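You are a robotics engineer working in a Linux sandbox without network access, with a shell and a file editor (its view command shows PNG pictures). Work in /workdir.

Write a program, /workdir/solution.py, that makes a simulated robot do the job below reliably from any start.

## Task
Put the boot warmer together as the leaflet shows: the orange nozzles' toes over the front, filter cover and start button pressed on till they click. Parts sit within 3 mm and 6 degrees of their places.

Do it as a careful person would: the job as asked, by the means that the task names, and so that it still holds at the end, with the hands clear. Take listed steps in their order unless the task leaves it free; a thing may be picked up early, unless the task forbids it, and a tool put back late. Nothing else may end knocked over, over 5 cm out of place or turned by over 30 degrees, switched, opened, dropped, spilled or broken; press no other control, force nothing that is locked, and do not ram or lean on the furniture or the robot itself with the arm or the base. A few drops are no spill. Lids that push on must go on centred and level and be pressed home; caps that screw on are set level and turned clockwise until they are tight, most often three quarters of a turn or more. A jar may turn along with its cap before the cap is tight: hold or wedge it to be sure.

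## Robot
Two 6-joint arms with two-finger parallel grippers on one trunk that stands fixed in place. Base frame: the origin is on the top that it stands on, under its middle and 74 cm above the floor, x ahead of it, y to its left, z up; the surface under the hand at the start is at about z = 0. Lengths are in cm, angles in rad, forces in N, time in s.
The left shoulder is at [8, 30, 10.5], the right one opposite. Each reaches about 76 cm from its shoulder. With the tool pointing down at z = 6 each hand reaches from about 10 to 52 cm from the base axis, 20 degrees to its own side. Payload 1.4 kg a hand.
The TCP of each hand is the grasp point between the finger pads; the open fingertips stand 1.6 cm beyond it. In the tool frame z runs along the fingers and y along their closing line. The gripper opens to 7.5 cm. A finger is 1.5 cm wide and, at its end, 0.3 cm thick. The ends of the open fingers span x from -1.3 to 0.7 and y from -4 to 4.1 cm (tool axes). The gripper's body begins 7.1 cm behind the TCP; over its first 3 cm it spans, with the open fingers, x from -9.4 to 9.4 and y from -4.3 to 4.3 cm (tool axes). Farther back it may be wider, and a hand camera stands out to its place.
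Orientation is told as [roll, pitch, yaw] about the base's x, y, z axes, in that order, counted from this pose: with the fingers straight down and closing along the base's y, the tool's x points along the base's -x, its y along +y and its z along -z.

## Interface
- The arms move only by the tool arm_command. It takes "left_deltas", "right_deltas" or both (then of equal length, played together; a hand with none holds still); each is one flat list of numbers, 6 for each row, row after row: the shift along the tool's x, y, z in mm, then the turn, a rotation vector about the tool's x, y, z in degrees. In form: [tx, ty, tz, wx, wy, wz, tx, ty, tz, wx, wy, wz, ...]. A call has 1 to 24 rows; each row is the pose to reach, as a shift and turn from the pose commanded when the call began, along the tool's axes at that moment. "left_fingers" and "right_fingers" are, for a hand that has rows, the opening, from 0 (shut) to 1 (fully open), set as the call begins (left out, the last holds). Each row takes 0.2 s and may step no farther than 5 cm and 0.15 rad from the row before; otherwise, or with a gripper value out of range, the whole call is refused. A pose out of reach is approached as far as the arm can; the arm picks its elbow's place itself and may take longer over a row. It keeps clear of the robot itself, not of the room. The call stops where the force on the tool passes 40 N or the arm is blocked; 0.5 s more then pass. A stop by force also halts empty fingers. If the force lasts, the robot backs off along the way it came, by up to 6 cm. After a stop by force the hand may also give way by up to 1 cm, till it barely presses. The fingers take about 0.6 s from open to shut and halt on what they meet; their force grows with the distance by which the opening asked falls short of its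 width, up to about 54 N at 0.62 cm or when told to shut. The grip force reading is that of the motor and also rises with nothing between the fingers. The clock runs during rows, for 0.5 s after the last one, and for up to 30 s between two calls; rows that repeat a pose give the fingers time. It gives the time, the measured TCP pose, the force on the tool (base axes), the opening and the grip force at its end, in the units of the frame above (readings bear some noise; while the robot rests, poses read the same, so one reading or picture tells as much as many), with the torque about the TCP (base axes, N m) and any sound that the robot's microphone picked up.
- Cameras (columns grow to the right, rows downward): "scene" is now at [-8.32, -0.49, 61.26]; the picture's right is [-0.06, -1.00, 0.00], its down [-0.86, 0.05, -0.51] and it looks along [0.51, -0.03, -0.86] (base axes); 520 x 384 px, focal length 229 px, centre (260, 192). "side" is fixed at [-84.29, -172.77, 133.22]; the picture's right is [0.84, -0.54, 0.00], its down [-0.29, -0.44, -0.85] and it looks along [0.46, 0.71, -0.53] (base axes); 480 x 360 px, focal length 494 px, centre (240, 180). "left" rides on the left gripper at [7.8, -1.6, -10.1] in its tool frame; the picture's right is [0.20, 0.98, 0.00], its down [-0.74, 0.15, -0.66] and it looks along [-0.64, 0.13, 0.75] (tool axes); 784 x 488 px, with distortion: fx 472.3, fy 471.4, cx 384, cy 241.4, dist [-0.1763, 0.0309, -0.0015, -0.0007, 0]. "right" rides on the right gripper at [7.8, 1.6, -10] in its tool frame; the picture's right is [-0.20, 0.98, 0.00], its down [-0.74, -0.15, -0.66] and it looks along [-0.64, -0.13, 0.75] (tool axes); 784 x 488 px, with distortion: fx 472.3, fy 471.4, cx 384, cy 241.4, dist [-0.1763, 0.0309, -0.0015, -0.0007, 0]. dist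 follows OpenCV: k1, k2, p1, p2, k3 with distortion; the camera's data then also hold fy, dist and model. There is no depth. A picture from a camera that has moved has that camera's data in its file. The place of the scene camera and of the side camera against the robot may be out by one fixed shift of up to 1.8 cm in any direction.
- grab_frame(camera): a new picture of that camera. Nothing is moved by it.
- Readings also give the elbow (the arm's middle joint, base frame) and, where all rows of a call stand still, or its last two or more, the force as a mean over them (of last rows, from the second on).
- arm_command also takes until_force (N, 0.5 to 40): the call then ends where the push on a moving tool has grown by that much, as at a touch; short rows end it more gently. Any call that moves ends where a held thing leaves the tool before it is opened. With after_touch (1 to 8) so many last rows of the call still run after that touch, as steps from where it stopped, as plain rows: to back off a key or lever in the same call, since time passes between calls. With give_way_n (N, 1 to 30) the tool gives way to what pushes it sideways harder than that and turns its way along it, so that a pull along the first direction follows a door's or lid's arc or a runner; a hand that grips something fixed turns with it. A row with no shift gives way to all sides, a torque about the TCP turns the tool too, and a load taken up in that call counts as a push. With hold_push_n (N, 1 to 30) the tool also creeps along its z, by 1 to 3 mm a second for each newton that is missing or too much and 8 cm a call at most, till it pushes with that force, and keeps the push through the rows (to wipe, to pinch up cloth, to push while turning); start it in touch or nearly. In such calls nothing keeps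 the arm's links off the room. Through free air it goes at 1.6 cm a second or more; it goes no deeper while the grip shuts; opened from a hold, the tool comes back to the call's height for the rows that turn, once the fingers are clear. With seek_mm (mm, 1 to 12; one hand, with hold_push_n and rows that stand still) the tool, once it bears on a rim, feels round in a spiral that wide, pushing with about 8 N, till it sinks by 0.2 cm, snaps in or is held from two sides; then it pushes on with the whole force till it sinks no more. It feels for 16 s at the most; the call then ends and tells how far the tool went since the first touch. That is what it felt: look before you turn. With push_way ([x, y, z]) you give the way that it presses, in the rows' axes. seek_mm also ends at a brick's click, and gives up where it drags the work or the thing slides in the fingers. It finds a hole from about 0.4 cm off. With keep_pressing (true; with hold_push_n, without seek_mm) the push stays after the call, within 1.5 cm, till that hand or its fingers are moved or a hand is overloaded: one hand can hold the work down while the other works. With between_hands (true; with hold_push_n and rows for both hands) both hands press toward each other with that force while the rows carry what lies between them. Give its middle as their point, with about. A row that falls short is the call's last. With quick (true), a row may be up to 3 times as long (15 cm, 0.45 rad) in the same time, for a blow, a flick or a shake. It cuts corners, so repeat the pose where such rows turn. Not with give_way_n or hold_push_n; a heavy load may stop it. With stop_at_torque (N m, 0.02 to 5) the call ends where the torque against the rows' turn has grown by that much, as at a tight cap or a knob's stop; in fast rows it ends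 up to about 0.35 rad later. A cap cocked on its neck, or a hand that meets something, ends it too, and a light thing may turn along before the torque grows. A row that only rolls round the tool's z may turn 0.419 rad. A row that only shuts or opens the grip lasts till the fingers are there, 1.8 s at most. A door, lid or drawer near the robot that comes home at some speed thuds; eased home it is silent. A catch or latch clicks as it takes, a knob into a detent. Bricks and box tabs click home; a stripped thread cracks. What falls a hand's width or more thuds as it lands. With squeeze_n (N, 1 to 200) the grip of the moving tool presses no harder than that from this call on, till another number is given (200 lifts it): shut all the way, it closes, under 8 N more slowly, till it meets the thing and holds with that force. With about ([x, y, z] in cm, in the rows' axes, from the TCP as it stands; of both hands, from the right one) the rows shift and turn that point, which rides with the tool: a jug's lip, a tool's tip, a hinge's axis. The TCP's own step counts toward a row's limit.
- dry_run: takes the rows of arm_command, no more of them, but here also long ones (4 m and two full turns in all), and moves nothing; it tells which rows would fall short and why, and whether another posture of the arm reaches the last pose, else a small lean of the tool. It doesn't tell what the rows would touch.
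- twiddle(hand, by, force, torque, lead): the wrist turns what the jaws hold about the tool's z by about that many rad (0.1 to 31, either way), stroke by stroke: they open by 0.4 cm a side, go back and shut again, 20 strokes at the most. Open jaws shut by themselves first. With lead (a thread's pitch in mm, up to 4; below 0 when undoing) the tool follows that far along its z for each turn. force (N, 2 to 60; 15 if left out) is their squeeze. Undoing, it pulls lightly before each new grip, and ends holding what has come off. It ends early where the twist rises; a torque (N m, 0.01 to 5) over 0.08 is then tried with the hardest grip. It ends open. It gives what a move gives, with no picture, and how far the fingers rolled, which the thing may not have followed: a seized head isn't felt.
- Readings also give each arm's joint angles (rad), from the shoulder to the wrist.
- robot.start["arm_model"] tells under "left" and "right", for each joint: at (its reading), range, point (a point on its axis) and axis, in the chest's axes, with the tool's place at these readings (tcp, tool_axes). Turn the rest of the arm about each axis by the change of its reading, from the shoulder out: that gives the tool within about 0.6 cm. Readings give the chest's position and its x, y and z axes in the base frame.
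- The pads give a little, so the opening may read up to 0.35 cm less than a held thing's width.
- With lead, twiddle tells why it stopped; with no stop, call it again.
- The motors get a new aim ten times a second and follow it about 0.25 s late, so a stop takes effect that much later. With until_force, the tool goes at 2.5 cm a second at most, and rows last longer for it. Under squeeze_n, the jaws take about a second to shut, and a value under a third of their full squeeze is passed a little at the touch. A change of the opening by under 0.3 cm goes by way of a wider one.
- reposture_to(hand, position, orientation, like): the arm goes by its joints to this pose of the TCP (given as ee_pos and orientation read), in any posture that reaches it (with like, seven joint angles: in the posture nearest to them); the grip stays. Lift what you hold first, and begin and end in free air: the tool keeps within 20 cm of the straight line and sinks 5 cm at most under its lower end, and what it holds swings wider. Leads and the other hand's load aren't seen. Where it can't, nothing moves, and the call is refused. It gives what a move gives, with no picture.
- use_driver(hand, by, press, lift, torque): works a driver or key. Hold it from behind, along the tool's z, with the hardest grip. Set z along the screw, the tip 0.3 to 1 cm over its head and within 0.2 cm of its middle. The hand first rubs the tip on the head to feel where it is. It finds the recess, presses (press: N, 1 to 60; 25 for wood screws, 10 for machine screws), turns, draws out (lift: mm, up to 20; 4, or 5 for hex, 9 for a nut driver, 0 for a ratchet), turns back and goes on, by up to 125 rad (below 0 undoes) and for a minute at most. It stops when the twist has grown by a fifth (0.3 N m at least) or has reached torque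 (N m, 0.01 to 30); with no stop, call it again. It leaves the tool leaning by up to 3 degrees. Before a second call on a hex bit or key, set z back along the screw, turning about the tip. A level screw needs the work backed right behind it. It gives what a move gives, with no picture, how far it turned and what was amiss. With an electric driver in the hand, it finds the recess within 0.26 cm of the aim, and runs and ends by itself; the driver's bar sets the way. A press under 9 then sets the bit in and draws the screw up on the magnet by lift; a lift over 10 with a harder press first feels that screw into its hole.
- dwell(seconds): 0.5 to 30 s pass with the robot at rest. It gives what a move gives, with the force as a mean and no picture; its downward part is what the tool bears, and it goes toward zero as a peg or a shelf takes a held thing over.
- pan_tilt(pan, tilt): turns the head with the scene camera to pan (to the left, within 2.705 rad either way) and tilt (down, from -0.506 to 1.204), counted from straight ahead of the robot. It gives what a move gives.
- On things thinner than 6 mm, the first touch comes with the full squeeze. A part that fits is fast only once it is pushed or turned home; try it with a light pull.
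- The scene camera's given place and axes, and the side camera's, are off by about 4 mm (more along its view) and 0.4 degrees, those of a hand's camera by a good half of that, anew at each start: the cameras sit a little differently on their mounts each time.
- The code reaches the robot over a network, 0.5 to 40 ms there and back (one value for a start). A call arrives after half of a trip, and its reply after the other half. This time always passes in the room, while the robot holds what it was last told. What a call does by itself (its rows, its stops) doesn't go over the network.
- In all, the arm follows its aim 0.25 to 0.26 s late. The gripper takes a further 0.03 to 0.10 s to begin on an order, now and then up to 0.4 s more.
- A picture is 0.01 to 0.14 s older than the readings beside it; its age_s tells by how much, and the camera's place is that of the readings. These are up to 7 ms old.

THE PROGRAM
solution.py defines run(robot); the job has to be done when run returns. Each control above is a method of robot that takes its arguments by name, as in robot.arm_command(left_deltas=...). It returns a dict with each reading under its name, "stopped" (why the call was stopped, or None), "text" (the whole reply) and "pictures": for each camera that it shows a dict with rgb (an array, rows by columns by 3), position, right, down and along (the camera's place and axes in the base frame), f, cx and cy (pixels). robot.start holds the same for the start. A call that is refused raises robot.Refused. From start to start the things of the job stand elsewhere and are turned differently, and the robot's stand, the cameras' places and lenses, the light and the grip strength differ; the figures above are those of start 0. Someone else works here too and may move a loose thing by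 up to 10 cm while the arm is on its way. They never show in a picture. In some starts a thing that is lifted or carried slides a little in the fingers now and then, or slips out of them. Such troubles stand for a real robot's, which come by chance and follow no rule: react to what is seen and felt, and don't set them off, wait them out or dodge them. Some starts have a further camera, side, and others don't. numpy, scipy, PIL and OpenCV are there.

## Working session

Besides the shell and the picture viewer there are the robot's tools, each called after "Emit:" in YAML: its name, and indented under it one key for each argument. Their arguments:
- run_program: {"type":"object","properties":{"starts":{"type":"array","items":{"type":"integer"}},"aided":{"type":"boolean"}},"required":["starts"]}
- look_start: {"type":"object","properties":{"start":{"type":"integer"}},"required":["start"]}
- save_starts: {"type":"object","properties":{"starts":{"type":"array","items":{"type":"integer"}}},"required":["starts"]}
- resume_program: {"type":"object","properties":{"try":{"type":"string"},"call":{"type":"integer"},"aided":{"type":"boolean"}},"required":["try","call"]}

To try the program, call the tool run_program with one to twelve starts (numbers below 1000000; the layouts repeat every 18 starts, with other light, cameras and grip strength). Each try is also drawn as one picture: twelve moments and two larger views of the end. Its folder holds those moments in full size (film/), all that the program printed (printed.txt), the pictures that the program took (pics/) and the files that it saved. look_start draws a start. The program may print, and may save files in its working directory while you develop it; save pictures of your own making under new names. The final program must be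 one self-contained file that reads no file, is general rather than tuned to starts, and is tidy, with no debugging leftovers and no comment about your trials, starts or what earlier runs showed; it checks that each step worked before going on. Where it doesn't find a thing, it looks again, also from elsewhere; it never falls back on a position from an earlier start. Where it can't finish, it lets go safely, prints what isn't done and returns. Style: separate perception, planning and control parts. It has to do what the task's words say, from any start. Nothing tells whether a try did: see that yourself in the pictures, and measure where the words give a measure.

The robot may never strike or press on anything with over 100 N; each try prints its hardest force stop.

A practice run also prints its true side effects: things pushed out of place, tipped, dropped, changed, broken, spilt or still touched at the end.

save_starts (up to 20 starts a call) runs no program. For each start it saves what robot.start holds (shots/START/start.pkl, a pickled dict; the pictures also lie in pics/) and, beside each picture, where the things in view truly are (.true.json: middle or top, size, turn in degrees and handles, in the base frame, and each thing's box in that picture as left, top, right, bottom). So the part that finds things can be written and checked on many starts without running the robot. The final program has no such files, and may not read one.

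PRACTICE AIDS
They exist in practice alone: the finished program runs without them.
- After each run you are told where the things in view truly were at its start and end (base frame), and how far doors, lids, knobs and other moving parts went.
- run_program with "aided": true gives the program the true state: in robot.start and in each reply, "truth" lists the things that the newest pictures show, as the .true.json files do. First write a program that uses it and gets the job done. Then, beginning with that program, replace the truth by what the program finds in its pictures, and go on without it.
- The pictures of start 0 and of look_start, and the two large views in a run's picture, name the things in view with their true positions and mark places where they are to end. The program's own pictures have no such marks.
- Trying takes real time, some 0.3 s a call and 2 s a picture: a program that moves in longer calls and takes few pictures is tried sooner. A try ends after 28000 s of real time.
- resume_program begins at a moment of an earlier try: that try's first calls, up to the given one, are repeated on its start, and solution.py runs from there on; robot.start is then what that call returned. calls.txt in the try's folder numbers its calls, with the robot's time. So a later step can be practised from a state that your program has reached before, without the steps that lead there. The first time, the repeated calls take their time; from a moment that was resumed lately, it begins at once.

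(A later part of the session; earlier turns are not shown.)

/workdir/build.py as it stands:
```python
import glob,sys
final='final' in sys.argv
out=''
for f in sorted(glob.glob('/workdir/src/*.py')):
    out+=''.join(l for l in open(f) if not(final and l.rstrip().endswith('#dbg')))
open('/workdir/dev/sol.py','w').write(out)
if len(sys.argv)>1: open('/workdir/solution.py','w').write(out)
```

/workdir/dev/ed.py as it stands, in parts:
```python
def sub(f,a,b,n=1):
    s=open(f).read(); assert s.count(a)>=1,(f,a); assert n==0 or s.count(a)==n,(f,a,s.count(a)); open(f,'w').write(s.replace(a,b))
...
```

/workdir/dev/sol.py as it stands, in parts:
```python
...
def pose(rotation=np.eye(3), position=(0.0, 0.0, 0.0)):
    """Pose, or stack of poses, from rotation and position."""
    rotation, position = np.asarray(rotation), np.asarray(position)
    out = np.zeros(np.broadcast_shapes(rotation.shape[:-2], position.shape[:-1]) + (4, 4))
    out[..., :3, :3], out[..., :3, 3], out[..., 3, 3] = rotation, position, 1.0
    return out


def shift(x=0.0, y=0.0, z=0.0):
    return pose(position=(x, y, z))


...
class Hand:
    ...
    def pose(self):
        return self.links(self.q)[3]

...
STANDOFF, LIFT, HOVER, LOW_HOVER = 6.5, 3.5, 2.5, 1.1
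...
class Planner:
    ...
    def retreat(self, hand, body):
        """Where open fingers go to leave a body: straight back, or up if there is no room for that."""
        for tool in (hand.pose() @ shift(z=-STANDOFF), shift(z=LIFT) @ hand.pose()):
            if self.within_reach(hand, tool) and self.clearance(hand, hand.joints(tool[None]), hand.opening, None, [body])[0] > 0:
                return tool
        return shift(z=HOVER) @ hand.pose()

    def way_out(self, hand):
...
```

```bash
cd /workdir && cat src/60_job.py
```

```text
class Job:
    """Puts the parts together, one move a round; each round begins with a check of the whole scene."""

    MOST_ROUNDS, MOST_VIEWS, MOST_TRIES, MOST_FAILURES, MOST_IMPASSES = 70, 16, 6, 12, 2
    UNSEEN_HEIGHT = 8.5

    def __init__(self, robot):
        self.robot = robot
        self.world = World(robot.start)
        self.planner = Planner(self.world)
        self.arms = {hand: Arm(robot, hand, self.planner) for hand in self.world.hands}
        self.steps, self.slots = self.world.steps, self.world.slots
        self.transfer = None   # the move of the part that a hand holds
        self.attempts = []     # hand, body and grasp (None for a press) of what was tried and has not worked
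        self.uncalibrated, self.sought, self.impasses = list(self.world.hands), None, 0
        dbg.start(self)  #dbg

    def aversion(self, hand, body, grasp):
        """Extra cost of what resembles a failed attempt; it stays below that of setting a part down on the way."""
        failed = [tried for by, what, tried in self.attempts
                  if by is hand and what is body and (tried is None) == (grasp is None)]
        total = sum(0.7 + (grasp is not None and np.allclose(tried.tool, grasp.tool, atol=0.25)) for tried in failed)
        return STOP_COST * np.tanh(total / STOP_COST)

    # Looking

    def look(self, camera, subject=None):
        """Takes a picture and refines what it shows; also tells whether that includes the subject."""
        reply = self.robot.grab_frame(camera=camera.name)
        dbg.frame(reply)  #dbg
        sight = self.world.sight(camera, reply["pictures"][camera.name])
        seen = self.world.refresh(sight, subject)
        dbg.looked(self, sight)  #dbg
        if subject and subject.lost:
            self.world.give_up(subject)
            self.world.discover(sight)
        return sight, seen

    def visit(self, target, distance, subject=None, side=0.0):
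        """Looks at a point with the nearer free hand that can; returns its sight, or None."""
        hands = [hand for hand in self.world.hands if not hand.held]
        for hand in sorted(hands, key=lambda hand: norm(target - hand.kinematics.origin)):
            if not self.world.other(hand).held:
                self.arms[self.world.other(hand)].park()
            q = self.planner.viewpoint(hand, target, distance, subject, side, margin=6.0)
            if q is not None:
                self.arms[hand].travel(q, FULL_OPENING)
                return self.look(hand.camera, subject)[0]
        return None

    def search(self, overview, finds):
        """Looks from elsewhere for what is missing: where it last was, then wherever it may be hidden.

        What turns up after it was lost gets a second look from another side.
        """
        chances = SearchMap(self.world, overview)
        chances.note(finds, 60)
        for kind in KINDS:
            for body in self.world.adrift(kind):
                body.doubted = True
        for side in np.resize([0, 40, -40], self.MOST_VIEWS) * DEG:
            subject = next(iter(self.world.doubted()), None)
            if subject:
                subject.doubted = False
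            elif not self.world.missing():
                break
            sight = self.visit(subject.middle() if subject else chances.best_spot(), 30 if subject else 34, subject, side)
            if sight is not None:
                finds = self.world.discover(sight)
                chances.rule_out(sight)
                chances.note(finds, 30)
                dbg.found(self)  #dbg

    def calibrate(self, arm):
        """Learns an arm's errors from a few views of the base."""
        for distance, side, tilt in ((34, 0, 30), (26, 45, 20), (26, -45, 40)):
            q = self.planner.viewpoint(arm.hand, self.world.base.middle(), distance, self.world.base, side * DEG, tilt * DEG, 5.0)
            if q is not None:
                arm.travel(q)
                sight, _ = self.look(arm.hand.camera)
                self.world.see_robot(sight)
                self.world.discover(sight)
        arm.park()

    def sits(self, body, slot, above=0.0):
        aside, height, angle = self.planner.misfit(body, slot)
        dbg.log(f"  misfit {body.kind.name} {aside:.2f} {height:.2f} {angle / DEG:.1f}") if aside < 3 and (above or aside > 0.2 or abs(height) > 0.3 or angle > 2 * DEG) else None  #dbg
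        play = 3 * DEG if above and not slot.kind.symmetry else 0.0
        return not body.lost and aside < 0.45 and height < 0.5 + above and angle < 4 * DEG + play

    def check_slots(self):
        """Finds out which slots are filled; a part that seems not to sit gets a closer look."""
        for slot in reversed(self.slots):
            body = slot.part
            if body in self.world.on_base() and not self.sits(body, slot):
                body.pin(self.world.base, slot.seat)
                if not any(above.below is slot and above.part for above in self.slots):
                    self.visit(body.middle(), 19 + body.shape.radius, body)
            slot.part = next((other for other in self.world.on_base()
                              if other.kind is slot.kind and self.sits(other, slot)), None)
            if slot.part and not slot.part.seated:
                slot.part.pin(self.world.base, slot.seat)
            if body and body is not slot.part:
                body.seated = body.latched = False
                raise Setback(f"the {slot.kind.name} is not in its place")

    def check_grip(self):
        """Finds out whether the part that was being carried is still in the fingers."""
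        arm, body = self.arms[self.transfer.hand], self.transfer.body
        arm.grip(0)
        if arm.hand.opening < min(1.0, self.transfer.grasp.width - 0.5):
            print(f"The {body.kind.name} has fallen.")
            body.set_down(shift(*body.middle()[:2]) @ body.kind.rests()[0], 3.0, 30)
            body.lost = True
            arm.hand.held = self.transfer = None

    def review(self):
        """Gets the empty hands out of the way and brings all that is known up to date."""
        if self.transfer:
            self.check_grip()
        for arm in self.arms.values():
            arm.back_off() if arm.hand.held else arm.park()
        sight, _ = self.look(self.world.scene_camera)
        if not self.world.bodies:
            self.world.see_robot(sight)
        finds = self.world.discover(sight)
        dbg.found(self)  #dbg
        try:
            self.planner.floor = self.UNSEEN_HEIGHT if self.world.missing() else 0.0
            while self.uncalibrated and BASE not in self.world.missing() and not self.transfer:
                self.calibrate(self.arms[self.uncalibrated.pop()])
            if self.world.doubted() or self.world.missing() not in ([], self.sought):
                self.search(sight, finds)
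                self.world.discover(sight, caution=0.0)
        finally:
            self.planner.floor = 0.0
        self.sought = self.world.missing()
        if BASE in self.sought or self.uncalibrated and not self.transfer:
            self.sought = None
            raise Setback("the base was not to be seen")
        self.check_slots()
        self.park_empty_hands()

    def park_empty_hands(self):
        for arm in self.arms.values():
            if not arm.hand.held:
                arm.park()

    # Handling

    def pick(self, transfer):
        """Takes hold of a part and lifts it."""
        arm, hand, body, grasp = self.arms[transfer.hand], transfer.hand, transfer.body, transfer.grasp
        planned = transfer.pick_pose()
        arm.travel(arm.joints_for(planned @ shift(z=-STANDOFF)), grasp.wide)
        seen = False
        for back in (2.5, 0.0):
            body.loosen(0.05 * body.slack())
            seen |= self.look(hand.camera, body)[1]
            if not seen and back == 0:
                self.world.give_up(body)
            if body.lost:
                if self.aversion(hand, body, grasp) > 2:
                    hand.doubt()
                    self.uncalibrated.append(hand)
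                raise Setback(f"the {body.kind.name} is not where it was")
            moved = norm(to_twist(inverse(planned) @ transfer.pick_pose()) * np.repeat([1, 8], 3))
            *aside, ahead = (inverse(hand.pose()) @ transfer.pick_pose())[:3, 3]
            dbg.log(f"  pick moved {moved:.2f} aside {np.hypot(*aside):.2f} back {back}")  #dbg
            if moved > 2.0 or back == 0 and np.hypot(*aside) > 0.9:
                raise Setback(f"the {body.kind.name} has moved")
            if np.hypot(*aside) > 0.7:
                arm.glide(transfer.pick_pose() @ shift(z=-ahead))
            arm.glide(transfer.pick_pose() @ shift(z=-back))
        arm.settle(transfer.pick_pose(), 0.13)
        arm.expect(transfer.pick_pose(), 0.7)
        slip = to_twist(inverse(hand.pose()) @ transfer.pick_pose()) * [1, 0, 1, 0, 1, 0]
        arm.grip(0)
        if not -0.5 < hand.opening - grasp.width < 0.3:
            arm.grip(grasp.wide)
            body.loosen(body.slack())
            raise Setback(f"the fingers did not close on the {body.kind.name} as they should")
        local = from_twist(slip) @ inverse(grasp.tool)
        body.attach(hand, local, reframe(spreads((0.3, 0.1, 0.3), (1.5, 3, 1.5)), inverse(local)))
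        body.seated = body.latched = False
        hand.held, self.transfer = body, transfer
        for slot in self.slots:
            slot.part = None if slot.part is body else slot.part
        arm.glide(shift(z=LIFT) @ hand.pose())
        dbg.fault(self, "lift", transfer)  #dbg
        body.loosen(0.1 * body.slack())
        if not self.look(hand.camera, body)[1] and body.lost:
            raise Setback(f"the {body.kind.name} has not come up with the fingers")

    def let_go(self, transfer):
        self.arms[transfer.hand].grip(transfer.grasp.loose)
        transfer.hand.held = self.transfer = None

    def withdraw(self, transfer):
        """Draws the open fingers back from a part and looks at it."""
        transfer.body.loosen(0.05 * transfer.body.slack())
        self.arms[transfer.hand].glide(self.planner.retreat(transfer.hand, transfer.body))
        return self.look(transfer.hand.camera, transfer.body)[1]

    def set_down(self, transfer):
        """Puts the held part on the table."""
        arm, hand, body = self.arms[transfer.hand], transfer.hand, transfer.body
        arm.travel(arm.joints_for(shift(z=LIFT) @ transfer.goal @ inverse(body.local)))
        self.look(hand.camera, body)
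        for height in (1.0, 0.3, -0.15):
            arm.glide(shift(z=height) @ transfer.goal @ inverse(body.local), 0.6)
        self.let_go(transfer)
        body.set_down(transfer.goal, 0.4, 3)
        self.withdraw(transfer)

    def watch(self, transfer, cameras):
        """Measures how the held part stands to the base."""
        transfer.body.loosen(0.1 * transfer.body.slack())
        self.world.base.loosen(self.world.base.sliding(0.05, 0.2))
        for camera in cameras:
            self.look(camera, transfer.body if camera is transfer.hand.camera else None)
        if transfer.body.lost or self.world.base.lost:
            raise Setback(f"the {(transfer.body if transfer.body.lost else self.world.base).kind.name} is not where it should be")

    def second_camera(self, transfer):
        """Brings the free hand to where it sees the held part from the side; else the head's camera has to do."""
        hand = self.world.other(transfer.hand)
        q = self.planner.cross_view(hand, transfer.body)
        if q is None or self.planner.path(hand, q) is None:
            return self.world.scene_camera
        self.arms[hand].travel(q, FULL_OPENING)
        return hand.camera

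    def insert(self, transfer):
        """Lines the held part up with its slot and lowers it; where it catches, lifts it and tries again."""
        arm, hand, body, slot = self.arms[transfer.hand], transfer.hand, transfer.body, transfer.slot
        facing = turn("z", yaw_of(inverse(self.planner.seat(slot)) @ transfer.goal))

        def tool_at(height):
            return shift(*nudge, height) @ self.planner.seat(slot) @ facing @ inverse(body.local)

        def sinks_to(height):
            for _ in range(2):
                arm.glide(tool_at(height), 0.35, tolerance=3.0)
                if self.planner.misfit(body, slot)[1] < height + 0.4:
                    return True
            return False

        brim, cameras, nudge = slot.depth + slot.hurdle, [hand.camera], np.zeros(2)
        hover = brim + (HOVER if self.planner.within_reach(hand, tool_at(brim + HOVER)) else LOW_HOVER)
        arm.travel(arm.joints_for(tool_at(hover)))
        dbg.fault(self, "hover", transfer)  #dbg
        for attempt in range(self.MOST_TRIES):
            if len(cameras) == 1 and (slot.fiddly or attempt):
                cameras.append(self.second_camera(transfer))
            self.watch(transfer, cameras)
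            self.check_room(transfer, tool_at(hover if attempt == 0 else slot.depth + 1), tool_at(slot.drop + 0.6))
            if attempt == 0:
                arm.settle(tool_at(min(hover, brim + 1.5)), 0.5, tries=2)
            arm.glide(tool_at(slot.depth + 0.5))
            self.watch(transfer, cameras)
            arm.settle(tool_at(slot.depth + 0.4), 0.15, body.local[:3, 3])
            if sinks_to(slot.depth - 0.75):
                if slot.depth - 0.75 > slot.drop:
                    sinks_to(slot.drop - 0.1)
                self.watch(transfer, cameras)
                if self.sits(body, slot, slot.drop):
                    return
            nudge = self.planner.nudge(hand, body, attempt)
            arm.relax()
            arm.settle(shift(z=slot.depth + 1 - self.planner.misfit(body, slot)[1]) @ hand.pose(), 0.25, tries=2)
        raise Setback(f"the {body.kind.name} does not go in")

    def check_room(self, transfer, start, end):
        """Makes sure that the hand is where it was meant to be and has a free way between two poses."""
        hand = transfer.hand
        q = np.array([self.arms[hand].joints_for(tool) for tool in between(start, end, np.linspace(0, 1, 4))])
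        if norm(start[:3, 3] - hand.pose()[:3, 3]) > 3.0 or self.planner.clearance(hand, q, hand.opening).min() < -0.1:
            raise Setback(f"the {transfer.body.kind.name} or its place has shifted")

    def put_in(self, transfer):
        """Puts the held part into its slot and checks that it stays there."""
        body, slot = transfer.body, transfer.slot
        self.insert(transfer)
        self.let_go(transfer)
        body.pin(self.world.base, slot.seat)
        slot.part = body
        self.world.base.loosen(self.world.base.sliding(0.2, 0.7))
        self.withdraw(transfer)
        if not self.sits(body, slot):
            raise Setback(f"the {body.kind.name} seems not to have stayed in its place")

    def press(self, body, hand, tool):
        """Presses a part home with the shut fingers, harder and harder until it clicks."""
        arm = self.arms[hand]
        self.attempts.append((hand, body, None))
        arm.travel(arm.joints_for(shift(z=LIFT) @ body.pose() @ tool), FULL_OPENING)
        before = body.middle()
        if not self.look(hand.camera, body)[1] and body.lost or norm(body.middle() - before) > 1.5:
            raise Setback(f"the {body.kind.name} is not where it was")
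        arm.grip(0)
        arm.glide(shift(z=0.8) @ body.pose() @ tool)
        arm.settle(shift(z=0.6) @ body.pose() @ tool, 0.2, FINGER_TIP[1])
        arm.glide(shift(z=-0.3) @ body.pose() @ tool, 0.35)
        for force in range(8, 33, 6):
            if not body.latched:
                arm.push(force, FINGER_TIP[1])
        arm.relax()
        arm.glide(shift(z=LIFT) @ hand.pose())
        self.world.base.loosen(self.world.base.sliding(0.2, 0.7))
        if not body.latched:
            raise Setback(f"the {body.kind.name} has not clicked")

    # Deciding

    def open_slots(self):
        """What is left of the first step that is not done."""
        return next(filter(None, ([slot for slot in step if not slot.done] for step in self.steps)), [])

    def choose(self, slots, loose):
        """The next move toward filling the slots with loose parts; what lies astray on the base is taken first."""
        strays = [body for body in loose if body.parent is self.world.base]
        if strays:
            loose = [max(strays, key=lambda body: body.middle()[2])]
        slots = [slot for slot in slots if any(body.kind is slot.kind for body in loose)]
        if slots:
            slot = self.planner.hardest_slot(slots, loose)
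            loose = [body for body in loose if body.kind is slot.kind]
            transfer = self.planner.transfer(loose, slot, self.aversion)
        elif strays:
            transfer = self.planner.detour(loose[0], 1.4, 10, None, self.aversion)
        else:
            raise Impasse("a part is not to be found")
        if transfer is None or not np.isfinite(transfer.cost):
            transfer = next(filter(None, (self.planner.make_room(body, self.aversion) for body in loose)), None)
        if transfer is None:
            raise Impasse(f"there is no way to take the {loose[0].kind.name} to its place")
        return transfer

    def advance(self, slots):
        """Makes one move toward finishing the slots."""
        unlatched = [slot for slot in slots if slot.part]
        if self.transfer:
            hand, body = self.transfer.hand, self.transfer.body
            hopeful = not body.lost and self.aversion(hand, body, self.transfer.grasp) < 2
            transfer = self.planner.onward(self.transfer, [slot for slot in slots if hopeful and not slot.part])
            if transfer is None:
                raise Impasse(f"there is no place for the {body.kind.name}")
        elif unlatched:
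            body = unlatched[0].part
            presses = sum(what is body and grasp is None for _, what, grasp in self.attempts)
            if presses % 3 < 2 and (plan := self.planner.press_pose(body, self.aversion)):
                return self.press(body, *plan)
            self.attempts.append((None, body, None))
            transfer = self.choose(unlatched[:1], [body])
        else:
            seated = [slot.part for slot in self.slots]
            transfer = self.choose(slots, [body for body in self.world.bodies
                                           if body.kind.grips and body.located and body not in seated])
        dbg.transfer(transfer)  #dbg
        if sum(what is transfer.body for _, what, _ in self.attempts) >= self.MOST_FAILURES:
            raise Impasse(f"the {transfer.body.kind.name} will not go into its place")
        self.attempts.append((transfer.hand, transfer.body, transfer.grasp))
        if not self.transfer:
            self.pick(transfer)
        self.transfer = transfer
        self.put_in(transfer) if transfer.slot else self.set_down(transfer)
        self.attempts.pop()

    def reconsider(self, impasse):
        """Doubts the poses of the parts that are due, and has them sought anew, before giving up."""
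        self.impasses += 1
        if self.impasses > self.MOST_IMPASSES:
            raise impasse
        for body in self.world.bodies:
            if not body.seated and any(slot.kind is body.kind for slot in self.open_slots()):
                self.world.give_up(body)
        self.sought = None

    def assemble(self):
        for arm in self.arms.values():
            arm.rise()
        self.go_on()  #dbg
    def go_on(self):  #dbg
        for _ in range(self.MOST_ROUNDS):
            dbg.checkpoint(self)  #dbg
            try:
                self.review()
                if not self.open_slots() and not self.transfer:
                    return
                self.advance(self.open_slots())
            except (Setback, self.robot.Refused) as setback:
                print(f"Setback: {setback}.")
                dbg.log("SETBACK", setback)  #dbg
            except Impasse as impasse:
                dbg.log("IMPASSE", impasse)  #dbg
                self.reconsider(impasse)
        raise Impasse("there were too many setbacks")

    def finish(self):
        """Sets down what is still held, takes the hands away and tells what is not done."""
        for _ in range(3):
            try:
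                if self.transfer and (transfer := self.planner.onward(self.transfer, [])):
                    self.set_down(transfer)
            except (Setback, self.robot.Refused) as setback:
                print(f"Setback: {setback}.")
            self.park_empty_hands()
        left = [slot.kind.name for slot in self.slots if not slot.done]
        print("Not done: " + ", ".join(left) + "." if left else "The boot warmer is put together.")


def run(robot):
    if dbg.experiment(robot, globals()): return  #dbg
    job = Job(robot)
    try:
        job.assemble()
    except (Impasse, Setback, robot.Refused) as reason:
        print(f"Cannot go on: {reason}.")
    finally:
        job.finish()
```

```bash
cd /workdir/dev && cat ed.py && python3 - <<'E'
from ed import *
sub(L,'''                return tool
        return shift(z=HOVER) @ hand.pose()''','''                return tool
            dbg.log("  RETREAT not free", body.kind.name)  #dbg
        return shift(z=HOVER) @ hand.pose()''')
E
cd /workdir && python3 build.py dev && ls dev/faults.json dev/exp.py 2>&1
```

```text
def sub(f,a,b,n=1):
    s=open(f).read(); assert s.count(a)>=1,(f,a); assert n==0 or s.count(a)==n,(f,a,s.count(a)); open(f,'w').write(s.replace(a,b))
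def cut(f,a,b,new):
    s=open(f).read(); i=s.index(a); j=s.index(b,i) if b else len(s); open(f,'w').write(s[:i]+new+s[j:])
G,M,P,L,C,J=['/workdir/src/'+n+'.py' for n in('10_geometry','20_models','30_perception','40_planning','50_control','60_job')]
ls: cannot access 'dev/faults.json': No such file or directory
ls: cannot access 'dev/exp.py': No such file or directory
```

Emit:
run_program:
  starts: [239,240,241,242,243,244,245,246]
  aided: true

```text
start 239: the program ran to its end; ended at 800 s after 469 calls; force stops 0; side effects: none; picture: runs/037_start239/film.png
truly, at the start (base frame, cm): boot warmer base middle [28.0, -20.6, 3.6], turned 7.0 degrees; drip pan middle [37.6, -4.7, 0.8], turned 4.0 degrees; long grey tube middle [44.4, 6.6, 5.2], turned -19.0 degrees; long grey tube middle [15.0, 10.7, 5.2], turned -37.0 degrees; long grey tube middle [17.1, -40.5, 5.2], turned 160.0 degrees; long grey tube middle [32.4, -38.0, 5.2], turned 163.0 degrees; short black tube middle [14.3, -2.7, 3.7], turned 164.0 degrees; orange boot nozzle middle [27.9, 6.8, 3.2], turned -88.0 degrees; teal glove nozzle middle [39.1, 15.3, 3.4], turned -94.0 degrees; short black tube middle [44.0, -35.6, 3.7], turned -25.0 degrees; orange boot nozzle middle [38.0, -55.7, 3.2], turned 105.0 degrees; teal glove nozzle middle [40.5, -45.2, 3.4], turned -119.0 degrees; air filter middle [30.0, -50.2, 1.6], turned -65.0 degrees; cedar cartridge middle [57.0, -55.1, 1.6], turned -108.0 degrees; filter cover middle [20.5, -64.4, 1.9], turned -37.0 degrees; start button middle [30.4, 15.3, 0.9], turned -21.0 degrees
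truly, at the end (base frame, cm): boot warmer base middle [28.0, -20.6, 3.6], turned 7.0 degrees; drip pan middle [27.6, -16.4, 5.8], turned 7.0 degrees; long grey tube middle [16.8, -17.7, 10.6], turned -63.0 degrees; long grey tube middle [38.2, -15.1, 10.6], turned -92.0 degrees; long grey tube middle [23.9, -16.9, 10.6], turned -93.0 degrees; long grey tube middle [31.1, -16.0, 10.6], turned -157.0 degrees; short black tube middle [16.7, -17.7, 17.6], turned 170.0 degrees; orange boot nozzle middle [16.8, -19.0, 22.6], turned 7.0 degrees; teal glove nozzle middle [24.0, -16.9, 17.3], turned -150.0 degrees; short black tube middle [38.1, -15.1, 17.6], turned -33.0 degrees; orange boot nozzle middle [38.3, -16.4, 22.6], turned 7.0 degrees; teal glove nozzle middle [31.0, -16.1, 17.3], turned -78.0 degrees; air filter middle [19.6, -26.4, 6.6], turned -44.0 degrees; cedar cartridge middle [23.9, -25.9, 6.6], turned -111.0 degrees; filter cover middle [21.6, -26.2, 6.9], turned 7.0 degrees; start button middle [38.0, -24.5, 5.9], turned -74.0 degrees
The boot warmer is put together.

start 240: the program ran to its end; ended at 783 s after 480 calls; force stops 0; side effects: none; picture: runs/037_start240/film.png
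truly, at the start (base frame, cm): boot warmer base middle [18.9, 4.1, 3.6], turned 80.0 degrees; drip pan middle [31.9, 25.7, 0.8], turned -2.0 degrees; long grey tube middle [61.3, 41.6, 5.2], turned 158.0 degrees; long grey tube middle [33.1, 52.9, 5.2], turned -170.0 degrees; long grey tube middle [51.8, -32.8, 5.2], turned 90.0 degrees; long grey tube middle [40.8, 1.1, 5.2], turned -144.0 degrees; short black tube middle [41.5, 14.5, 3.7], turned 22.0 degrees; orange boot nozzle middle [24.6, 34.6, 3.2], turned -95.0 degrees; teal glove nozzle middle [37.5, 40.4, 3.4], turned 48.0 degrees; short black tube middle [41.1, -37.1, 3.7], turned 103.0 degrees; orange boot nozzle middle [41.4, -27.7, 3.2], turned -97.0 degrees; teal glove nozzle middle [40.9, -6.0, 3.4], turned -64.0 degrees; air filter middle [32.7, -16.5, 1.6], turned -119.0 degrees; cedar cartridge middle [14.6, -22.6, 1.6], turned -115.0 degrees; filter cover middle [23.2, -28.3, 1.9], turned 13.0 degrees; start button middle [29.7, 41.4, 0.9], turned -120.0 degrees
truly, at the end (base frame, cm): boot warmer base middle [18.9, 4.1, 3.6], turned 80.0 degrees; drip pan middle [14.8, 4.9, 5.8], turned -100.0 degrees; long grey tube middle [12.9, -5.8, 10.6], turned 54.0 degrees; long grey tube middle [14.2, 1.3, 10.6], turned 86.0 degrees; long grey tube middle [16.7, 15.4, 10.6], turned 180.0 degrees; long grey tube middle [15.4, 8.4, 10.6], turned -111.0 degrees; short black tube middle [13.0, -5.7, 17.6], turned -40.0 degrees; orange boot nozzle middle [14.3, -6.0, 22.6], turned 80.0 degrees; teal glove nozzle middle [14.2, 1.3, 17.3], turned -54.0 degrees; short black tube middle [16.7, 15.4, 17.6], turned -177.0 degrees; orange boot nozzle middle [17.9, 15.2, 22.6], turned 82.0 degrees; teal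 glove nozzle middle [15.3, 8.4, 17.3], turned -18.0 degrees; air filter middle [22.0, -5.7, 6.6], turned -130.0 degrees; cedar cartridge middle [22.8, -1.4, 6.6], turned 6.0 degrees; filter cover middle [22.4, -3.6, 6.9], turned 80.0 degrees; start button middle [25.5, 12.6, 5.9], turned 132.0 degrees
Setback: the air filter has not come up with the fingers.
The boot warmer is put together.

start 241: the program ran to its end; ended at 791 s after 485 calls; force stops 0; side effects: none; picture: runs/037_start241/film.png
truly, at the start (base frame, cm): boot warmer base middle [35.8, 5.6, 3.6], turned -90.0 degrees; drip pan middle [37.6, 28.8, 0.8], turned 0.0 degrees; long grey tube middle [11.6, 12.7, 5.2], turned -112.0 degrees; long grey tube middle [25.9, 49.6, 5.2], turned -22.0 degrees; long grey tube middle [18.2, 3.5, 5.2], turned -48.0 degrees; long grey tube middle [10.7, -5.8, 5.2], turned -57.0 degrees; short black tube middle [46.0, 44.2, 3.7], turned 9.0 degrees; orange boot nozzle middle [17.6, 34.7, 3.2], turned -98.0 degrees; teal glove nozzle middle [45.6, 38.2, 3.4], turned -93.0 degrees; short black tube middle [49.1, -18.2, 3.7], turned 51.0 degrees; orange boot nozzle middle [29.8, -22.6, 3.2], turned -30.0 degrees; teal glove nozzle middle [40.2, -18.3, 3.4], turned 130.0 degrees; air filter middle [19.1, -15.8, 1.6], turned -73.0 degrees; cedar cartridge middle [21.5, -28.4, 1.6], turned 90.0 degrees; filter cover middle [37.7, -37.7, 1.9], turned -93.0 degrees; start button middle [33.5, 41.5, 0.9], turned 3.0 degrees
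truly, at the end (base frame, cm): boot warmer base middle [35.8, 5.6, 3.6], turned -90.0 degrees; drip pan middle [40.1, 5.5, 5.8], turned -90.0 degrees; long grey tube middle [39.9, -5.3, 10.6], turned 177.0 degrees; long grey tube middle [40.0, 16.4, 10.6], turned -103.0 degrees; long grey tube middle [40.0, 9.2, 10.6], turned -35.0 degrees; long grey tube middle [40.0, 2.0, 10.6], turned -43.0 degrees; short black tube middle [40.1, 16.4, 17.6], turned -22.0 degrees; orange boot nozzle middle [38.7, -5.2, 22.6], turned -90.0 degrees; teal glove nozzle middle [40.0, 9.1, 17.3], turned 172.0 degrees; short black tube middle [39.9, -5.3, 17.6], turned 87.0 degrees; orange boot nozzle middle [38.8, 16.4, 22.6], turned -90.0 degrees; teal glove nozzle middle [40.0, 2.0, 17.3], turned -167.0 degrees; air filter middle [31.1, 14.8, 6.6], turned -9.0 degrees; cedar cartridge middle [31.0, 10.3, 6.6], turned -177.0 degrees; filter cover middle [31.0, 12.6, 6.9], turned 90.0 degrees; start button middle [30.8, -3.9, 5.9], turned -84.0 degrees
The boot warmer is put together.

start 242: the program ran to its end; ended at 788 s after 464 calls; force stops 0; side effects: none; picture: runs/037_start242/film.png
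truly, at the start (base frame, cm): boot warmer base middle [27.8, 5.1, 3.6], turned 97.0 degrees; drip pan middle [48.3, 26.8, 0.8], turned -4.0 degrees; long grey tube middle [5.0, 13.1, 5.2], turned 142.0 degrees; long grey tube middle [12.5, 46.3, 5.2], turned -147.0 degrees; long grey tube middle [11.5, -12.7, 5.2], turned -143.0 degrees; long grey tube middle [44.5, 4.4, 5.2], turned 160.0 degrees; short black tube middle [19.7, 37.6, 3.7], turned -84.0 degrees; orange boot nozzle middle [33.7, 35.6, 3.2], turned -88.0 degrees; teal glove nozzle middle [35.0, 42.3, 3.4], turned -135.0 degrees; short black tube middle [56.5, -30.9, 3.7], turned -30.0 degrees; orange boot nozzle middle [45.5, -15.8, 3.2], turned -66.0 degrees; teal glove nozzle middle [44.1, -8.1, 3.4], turned -86.0 degrees; air filter middle [32.9, -15.0, 1.6], turned -96.0 degrees; cedar cartridge middle [38.7, -30.6, 1.6], turned 116.0 degrees; filter cover middle [26.1, -38.7, 1.9], turned 20.0 degrees; start button middle [27.4, 43.6, 0.9], turned -94.0 degrees
truly, at the end (base frame, cm): boot warmer base middle [27.8, 5.1, 3.6], turned 97.0 degrees; drip pan middle [23.7, 4.7, 5.8], turned -83.0 degrees; long grey tube middle [22.5, 15.4, 10.6], turned 160.0 degrees; long grey tube middle [24.9, -6.1, 10.6], turned 54.0 degrees; long grey tube middle [24.1, 1.1, 10.6], turned -127.0 degrees; long grey tube middle [23.2, 8.2, 10.6], turned 153.0 degrees; short black tube middle [22.4, 15.4, 17.6], turned -87.0 degrees; orange boot nozzle middle [26.2, -5.9, 22.6], turned 96.0 degrees; teal glove nozzle middle [24.1, 1.1, 17.3], turned 96.0 degrees; short black tube middle [25.0, -6.0, 17.6], turned 21.0 degrees; orange boot nozzle middle [23.7, 15.5, 22.6], turned 98.0 degrees; teal glove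 nozzle middle [23.3, 8.2, 17.3], turned -48.0 degrees; air filter middle [33.7, -3.3, 6.6], turned -89.0 degrees; cedar cartridge middle [33.2, 1.1, 6.6], turned 172.0 degrees; filter cover middle [33.4, -1.3, 6.9], turned 97.0 degrees; start button middle [31.7, 15.1, 5.9], turned 149.0 degrees
The boot warmer is put together.

start 243: the program ran to its end; ended at 742 s after 474 calls; force stops 0; side effects: none; picture: runs/037_start243/film.png
truly, at the start (base frame, cm): boot warmer base middle [34.5, -9.7, 3.6], turned -91.0 degrees; drip pan middle [34.2, 11.8, 0.8], turned -1.0 degrees; long grey tube middle [16.7, 31.0, 5.2], turned 81.0 degrees; long grey tube middle [2.0, 15.9, 5.2], turned 115.0 degrees; long grey tube middle [39.7, -31.6, 5.2], turned -69.0 degrees; long grey tube middle [41.6, -45.0, 5.2], turned -14.0 degrees; short black tube middle [40.0, 22.9, 3.7], turned 163.0 degrees; orange boot nozzle middle [30.0, 21.0, 3.2], turned -66.0 degrees; teal glove nozzle middle [21.0, 23.9, 3.4], turned -68.0 degrees; short black tube middle [30.8, -51.0, 3.7], turned 26.0 degrees; orange boot nozzle middle [34.2, -38.6, 3.2], turned -85.0 degrees; teal glove nozzle middle [29.6, -32.3, 3.4], turned -102.0 degrees; air filter middle [16.0, -24.9, 1.6], turned -111.0 degrees; cedar cartridge middle [6.1, -6.6, 1.6], turned -139.0 degrees; filter cover middle [19.9, -48.7, 1.9], turned -4.0 degrees; start button middle [31.3, 34.6, 0.9], turned 34.0 degrees
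truly, at the end (base frame, cm): boot warmer base middle [34.5, -9.7, 3.6], turned -91.0 degrees; drip pan middle [38.8, -9.8, 5.8], turned -91.0 degrees; long grey tube middle [38.9, 1.1, 10.6], turned 98.0 degrees; long grey tube middle [38.8, -6.2, 10.6], turned -4.0 degrees; long grey tube middle [38.6, -13.4, 10.6], turned -76.0 degrees; long grey tube middle [38.5, -20.5, 10.6], turned 29.0 degrees; short black tube middle [38.9, 1.0, 17.6], turned 142.0 degrees; orange boot nozzle middle [37.6, 1.0, 22.6], turned -91.0 degrees; teal glove nozzle middle [38.8, -6.1, 17.3], turned -146.0 degrees; short black tube middle [38.5, -20.5, 17.6], turned 63.0 degrees; orange boot nozzle middle [37.2, -20.5, 22.6], turned -91.0 degrees; teal glove nozzle middle [38.7, -13.4, 17.3], turned -44.0 degrees; air filter middle [29.8, -0.5, 6.6], turned 67.0 degrees; cedar cartridge middle [29.8, -4.8, 6.6], turned 156.0 degrees; filter cover middle [29.8, -2.6, 6.9], turned 89.0 degrees; start button middle [29.3, -19.1, 5.9], turned -8.0 degrees
The boot warmer is put together.

start 244: the program ran to its end; ended at 880 s after 534 calls; force stops 0; side effects: none; picture: runs/037_start244/film.png
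truly, at the start (base frame, cm): boot warmer base middle [31.3, 13.1, 3.6], turned 30.0 degrees; drip pan middle [27.4, 37.2, 0.8], turned -1.0 degrees; long grey tube middle [7.7, 48.3, 5.2], turned -127.0 degrees; long grey tube middle [45.8, 61.9, 5.2], turned 150.0 degrees; long grey tube middle [11.9, -8.1, 5.2], turned -28.0 degrees; long grey tube middle [45.2, -13.4, 5.2], turned 91.0 degrees; short black tube middle [13.4, 55.4, 3.7], turned 45.0 degrees; orange boot nozzle middle [27.5, 46.1, 3.2], turned -61.0 degrees; teal glove nozzle middle [46.6, 45.6, 3.4], turned -123.0 degrees; short black tube middle [47.4, -23.2, 3.7], turned -136.0 degrees; orange boot nozzle middle [30.3, -14.4, 3.2], turned -73.0 degrees; teal glove nozzle middle [46.7, -6.5, 3.4], turned -94.0 degrees; air filter middle [35.6, -7.8, 1.6], turned 28.0 degrees; cedar cartridge middle [58.9, -6.8, 1.6], turned -176.0 degrees; filter cover middle [35.0, -23.2, 1.9], turned -174.0 degrees; start button middle [16.7, 48.8, 0.9], turned 72.0 degrees
truly, at the end (base frame, cm): boot warmer base middle [31.3, 13.1, 3.6], turned 30.0 degrees; drip pan middle [29.1, 16.6, 5.8], turned 30.0 degrees; long grey tube middle [19.9, 11.2, 10.6], turned 146.0 degrees; long grey tube middle [32.3, 18.4, 10.6], turned 96.0 degrees; long grey tube middle [38.6, 22.2, 10.6], turned 32.0 degrees; long grey tube middle [26.0, 14.9, 10.6], turned 136.0 degrees; short black tube middle [38.5, 22.2, 17.6], turned -11.0 degrees; orange boot nozzle middle [20.6, 10.0, 22.6], turned 31.0 degrees; teal glove nozzle middle [32.3, 18.5, 17.3], turned -166.0 degrees; short black tube middle [19.9, 11.2, 17.6], turned -69.0 degrees; orange boot nozzle middle [39.2, 21.2, 22.6], turned 32.0 degrees; teal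 glove nozzle middle [26.1, 14.9, 17.3], turned -42.0 degrees; air filter middle [25.9, 4.4, 6.6], turned 61.0 degrees; filter cover middle [27.7, 5.4, 6.9], turned -150.0 degrees; start button middle [42.0, 13.5, 5.9], turned -2.0 degrees; green lace peg middle [31.2, -52.2, 1.4], turned -90.0 degrees
truly, parts that move: light switch rocker turns from -7 (shut) to 7 (open) degrees: 7 at the start, 7 to 7 on the way, 7 at the end
Setback: the left arm was held up.
The boot warmer is put together.

start 245: the program ran to its end; ended at 769 s after 489 calls; force stops 0; side effects: none; picture: runs/037_start245/film.png
truly, at the start (base frame, cm): boot warmer base middle [34.4, -3.3, 3.6], turned -89.0 degrees; drip pan middle [16.3, -8.1, 0.8], turned -103.0 degrees; long grey tube middle [49.1, 35.4, 5.2], turned 97.0 degrees; long grey tube middle [49.5, 42.9, 5.2], turned -127.0 degrees; long grey tube middle [49.1, -17.1, 5.2], turned -100.0 degrees; long grey tube middle [51.2, -49.1, 5.2], turned -175.0 degrees; short black tube middle [51.2, 24.7, 3.7], turned 171.0 degrees; orange boot nozzle middle [23.0, 25.3, 3.2], turned -55.0 degrees; teal glove nozzle middle [38.3, 35.9, 3.4], turned -93.0 degrees; short black tube middle [44.0, -29.8, 3.7], turned 157.0 degrees; orange boot nozzle middle [26.3, -33.6, 3.2], turned -104.0 degrees; teal glove nozzle middle [34.6, -23.6, 3.4], turned -90.0 degrees; air filter middle [22.7, -26.3, 1.6], turned -84.0 degrees; cedar cartridge middle [48.9, -39.7, 1.6], turned 178.0 degrees; filter cover middle [42.3, -40.0, 1.9], turned 94.0 degrees; start button middle [38.2, 30.2, 0.9], turned -85.0 degrees
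truly, at the end (base frame, cm): boot warmer base middle [34.4, -3.3, 3.6], turned -89.0 degrees; drip pan middle [38.5, -3.1, 5.8], turned -89.0 degrees; long grey tube middle [38.3, 7.6, 10.6], turned 71.0 degrees; long grey tube middle [38.5, 0.4, 10.6], turned 140.0 degrees; long grey tube middle [38.8, -14.0, 10.6], turned -102.0 degrees; long grey tube middle [38.6, -6.8, 10.6], turned -103.0 degrees; short black tube middle [38.4, 7.7, 17.6], turned 124.0 degrees; orange boot nozzle middle [37.5, -14.0, 22.6], turned -89.0 degrees; teal glove nozzle middle [38.5, 0.3, 17.3], turned -156.0 degrees; short black tube middle [38.9, -14.0, 17.6], turned 174.0 degrees; orange boot nozzle middle [37.2, 7.6, 22.6], turned -88.0 degrees; teal glove nozzle middle [38.5, -6.7, 17.3], turned -73.0 degrees; air filter middle [29.3, 5.7, 6.6], turned 12.0 degrees; cedar cartridge middle [29.4, 1.4, 6.6], turned -119.0 degrees; filter cover middle [29.4, 3.6, 6.9], turned -89.0 degrees; start button middle [29.6, -12.9, 5.9], turned 139.0 degrees
The boot warmer is put together.

start 246: the program ran to its end; ended at 845 s after 504 calls; force stops 0; side effects: none; picture: runs/037_start246/film.png
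truly, at the start (base frame, cm): boot warmer base middle [35.0, 16.4, 3.6], turned -91.0 degrees; drip pan middle [37.8, 36.9, 0.8], turned 0.0 degrees; long grey tube middle [58.1, 56.1, 5.2], turned -117.0 degrees; long grey tube middle [52.0, 45.2, 5.2], turned 42.0 degrees; long grey tube middle [48.0, 10.3, 5.2], turned 87.0 degrees; long grey tube middle [42.2, -3.2, 5.2], turned -1.0 degrees; short black tube middle [49.2, 23.7, 3.7], turned 102.0 degrees; orange boot nozzle middle [18.4, 39.3, 3.2], turned -108.0 degrees; teal glove nozzle middle [32.8, 46.9, 3.4], turned -116.0 degrees; short black tube middle [13.9, -3.7, 3.7], turned 76.0 degrees; orange boot nozzle middle [39.2, -12.8, 3.2], turned -115.0 degrees; teal glove nozzle middle [33.2, -4.3, 3.4], turned -131.0 degrees; air filter middle [25.4, -3.5, 1.6], turned 119.0 degrees; cedar cartridge middle [14.6, 16.2, 1.6], turned -101.0 degrees; filter cover middle [33.8, -21.5, 1.9], turned 17.0 degrees; start button middle [39.3, 55.4, 0.9], turned -67.0 degrees
truly, at the end (base frame, cm): boot warmer base middle [35.0, 16.4, 3.6], turned -91.0 degrees; drip pan middle [39.2, 16.3, 5.8], turned -91.0 degrees; long grey tube middle [39.1, 5.5, 10.6], turned -137.0 degrees; long grey tube middle [39.3, 19.8, 10.6], turned 31.0 degrees; long grey tube middle [39.3, 27.2, 10.6], turned 113.0 degrees; long grey tube middle [39.2, 12.7, 10.6], turned 37.0 degrees; short black tube middle [39.1, 5.4, 17.6], turned 172.0 degrees; orange boot nozzle middle [37.8, 5.4, 22.6], turned -91.0 degrees; teal glove nozzle middle [39.3, 19.9, 17.3], turned -173.0 degrees; short black tube middle [39.3, 27.2, 17.6], turned 144.0 degrees; orange boot nozzle middle [38.0, 27.2, 22.6], turned -91.0 degrees; teal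 glove nozzle middle [39.2, 12.7, 17.3], turned -116.0 degrees; air filter middle [30.3, 25.6, 6.6], turned 146.0 degrees; cedar cartridge middle [30.2, 21.1, 6.6], turned -118.0 degrees; filter cover middle [30.3, 23.4, 6.9], turned 89.0 degrees; start button middle [29.9, 6.9, 5.9], turned -151.0 degrees
The boot warmer is put together.
```

```bash
cd /workdir && python3 dev/vd.py runs/037*; grep -c RETREAT runs/037*/log.txt; grep -h RETREAT runs/037*/log.txt | sort | uniq -c; grep -B6 -A3 SETBACK runs/037_start240/log.txt runs/037_start244/log.txt | cut -c1-220
```

```text
runs/037_start239 OK  xy 0.13 z 0.05 toes [0.0, 0.0]  | The boot warmer is put together.
runs/037_start240 OK  xy 0.15 z 0.05 toes [0.0, 2.0]  | Setback: the air filter has not come up with the fingers. The boot warmer is put together.
runs/037_start241 OK  xy 0.14 z 0.05 toes [0.0, 0.0]  | The boot warmer is put together.
runs/037_start242 OK  xy 0.21 z 0.05 toes [-1.0, 1.0]  | The boot warmer is put together.
runs/037_start243 OK  xy 0.12 z 0.05 toes [0.0, 0.0]  | The boot warmer is put together.
runs/037_start244 OK  xy 0.24 z 0.05 toes [1.0, 2.0]  | Setback: the left arm was held up. The boot warmer is put together.
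runs/037_start245 OK  xy 0.21 z 0.05 toes [1.0, 0.0]  | The boot warmer is put together.
runs/037_start246 OK  xy 0.18 z 0.05 toes [0.0, 0.0]  | The boot warmer is put together.
runs/037_start239/log.txt:0
runs/037_start240/log.txt:1
runs/037_start241/log.txt:0
runs/037_start242/log.txt:0
runs/037_start243/log.txt:0
runs/037_start244/log.txt:0
runs/037_start245/log.txt:0
runs/037_start246/log.txt:0
      1   RETREAT not free cedar cartridge
runs/037_start240/log.txt-#54 LOOK 16 right base:1.00/0.0 orang:0.90/0.9 grey:1.00/0.2 teal:1.00/0.1 air:0.79/1.0 black:0.97/0.7* grey:0.47/0.3 | err base[ 0.02  0.05 -0.13]t0/0.1
runs/037_start240/log.txt-  pick moved 0.37 aside 0.08 back 0.0
runs/037_start240/log.txt-#55 106 r n3 [ 32.61 -16.44   3.47] lag [0.09 0.05 0.2 ] [ 0.2 -0.  -0.1] F [ 0 -1  2] o5.4 g0   
runs/037_start240/log.txt-#56 108 r n3 [ 32.51 -16.55   3.31] lag [-0.   -0.06  0.03] [ 0.   0.1 -0.2] F [-1  0  0] o3.06 g38 {'n': 40, 'fingers': 0.0}  
runs/037_start240/log.txt-#57 110 r n4 [ 32.44 -16.56   6.47] lag [-0.07 -0.08 -0.32] [-0.2  0.4 -0.1] F [ 0  0 -2] o3.06 g37   
runs/037_start240/log.txt-#58 LOOK 17 right base:1.00/0.0 orang:0.92/0.8 grey:0.93/0.5 air:0.46/0.6 grey:0.99/0.2 black:0.98/0.8 grey:0.83/0.7* | err base[ 0.01  0.05 -0.13]t0/0.1 air[-0.22 -0.06 -0.2 ]t0/0.6 LOST:air
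runs/037_start240/log.txt:SETBACK the air filter has not come up with the fingers
runs/037_start240/log.txt-CHECKPOINT 58
runs/037_start240/log.txt-#59 112 r n3 [ 32.49 -16.53   6.42] lag [-0.06 -0.08 -0.32] [-0.2  0.4 -0.1] F [ 0  0 -2] o3.06 g37 {'n': 40, 'fingers': 0.0}  
runs/037_start240/log.txt-#60 LOOK 18 scene base:0.91/0.9 pan:0.94/0.8 cover:0.97/1.0 grey:0.88/1.0 grey:0.88/1.0 orang:0.86/1.0 grey:1.00/0.2 orang:0.99/0.3 black:0.91/1.0 grey:0.86/1.0 teal:1.00/1.0 black:0.90/1.0 teal
--
runs/037_start244/log.txt-#271 LOOK 92 left grey:0.78/1.0 black:0.99/0.2 | err base[ 0.11  0.16 -0.1 ]t0/0.0
runs/037_start244/log.txt-  pick moved 0.14 aside 0.16 back 0.0
runs/037_start244/log.txt-#272 461 l n4 [ 7.61 48.24  7.74] lag [0. 0. 0.] [0. 0. 0.] F [ 1 -1  2] o6.2 g0   
runs/037_start244/log.txt-#273 462 l n3 [ 7.6  48.23  7.74] lag [0. 0. 0.] [0. 0. 0.] F [1 0 1] o6.2 g0   
runs/037_start244/log.txt-#274 463 l n3 [ 7.6  48.23  7.74] lag [0. 0. 0.] [0. 0. 0.] F [1 0 0] o6.2 g0   
runs/037_start244/log.txt-#275 463 l n3 [ 7.6  48.23  7.74] lag [0. 0. 0.] [0. 0. 0.] F [ 1 -1  0] o6.2 g0   
runs/037_start244/log.txt:SETBACK the left arm was held up
runs/037_start244/log.txt-CHECKPOINT 275
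runs/037_start244/log.txt-#276 468 l n20 [33.24 44.08 38.86] lag [-0.18  0.26 -0.37] [-0.5  0.3  0.1] F [-3  2 -5] o6.2 g0   
runs/037_start244/log.txt-#277 469 l n0 [33.36 43.78 39.05] lag [-0.06 -0.03 -0.18] [-0.1  0.3 -0.2] F [-1  0 -2] o6.2 g0   
```

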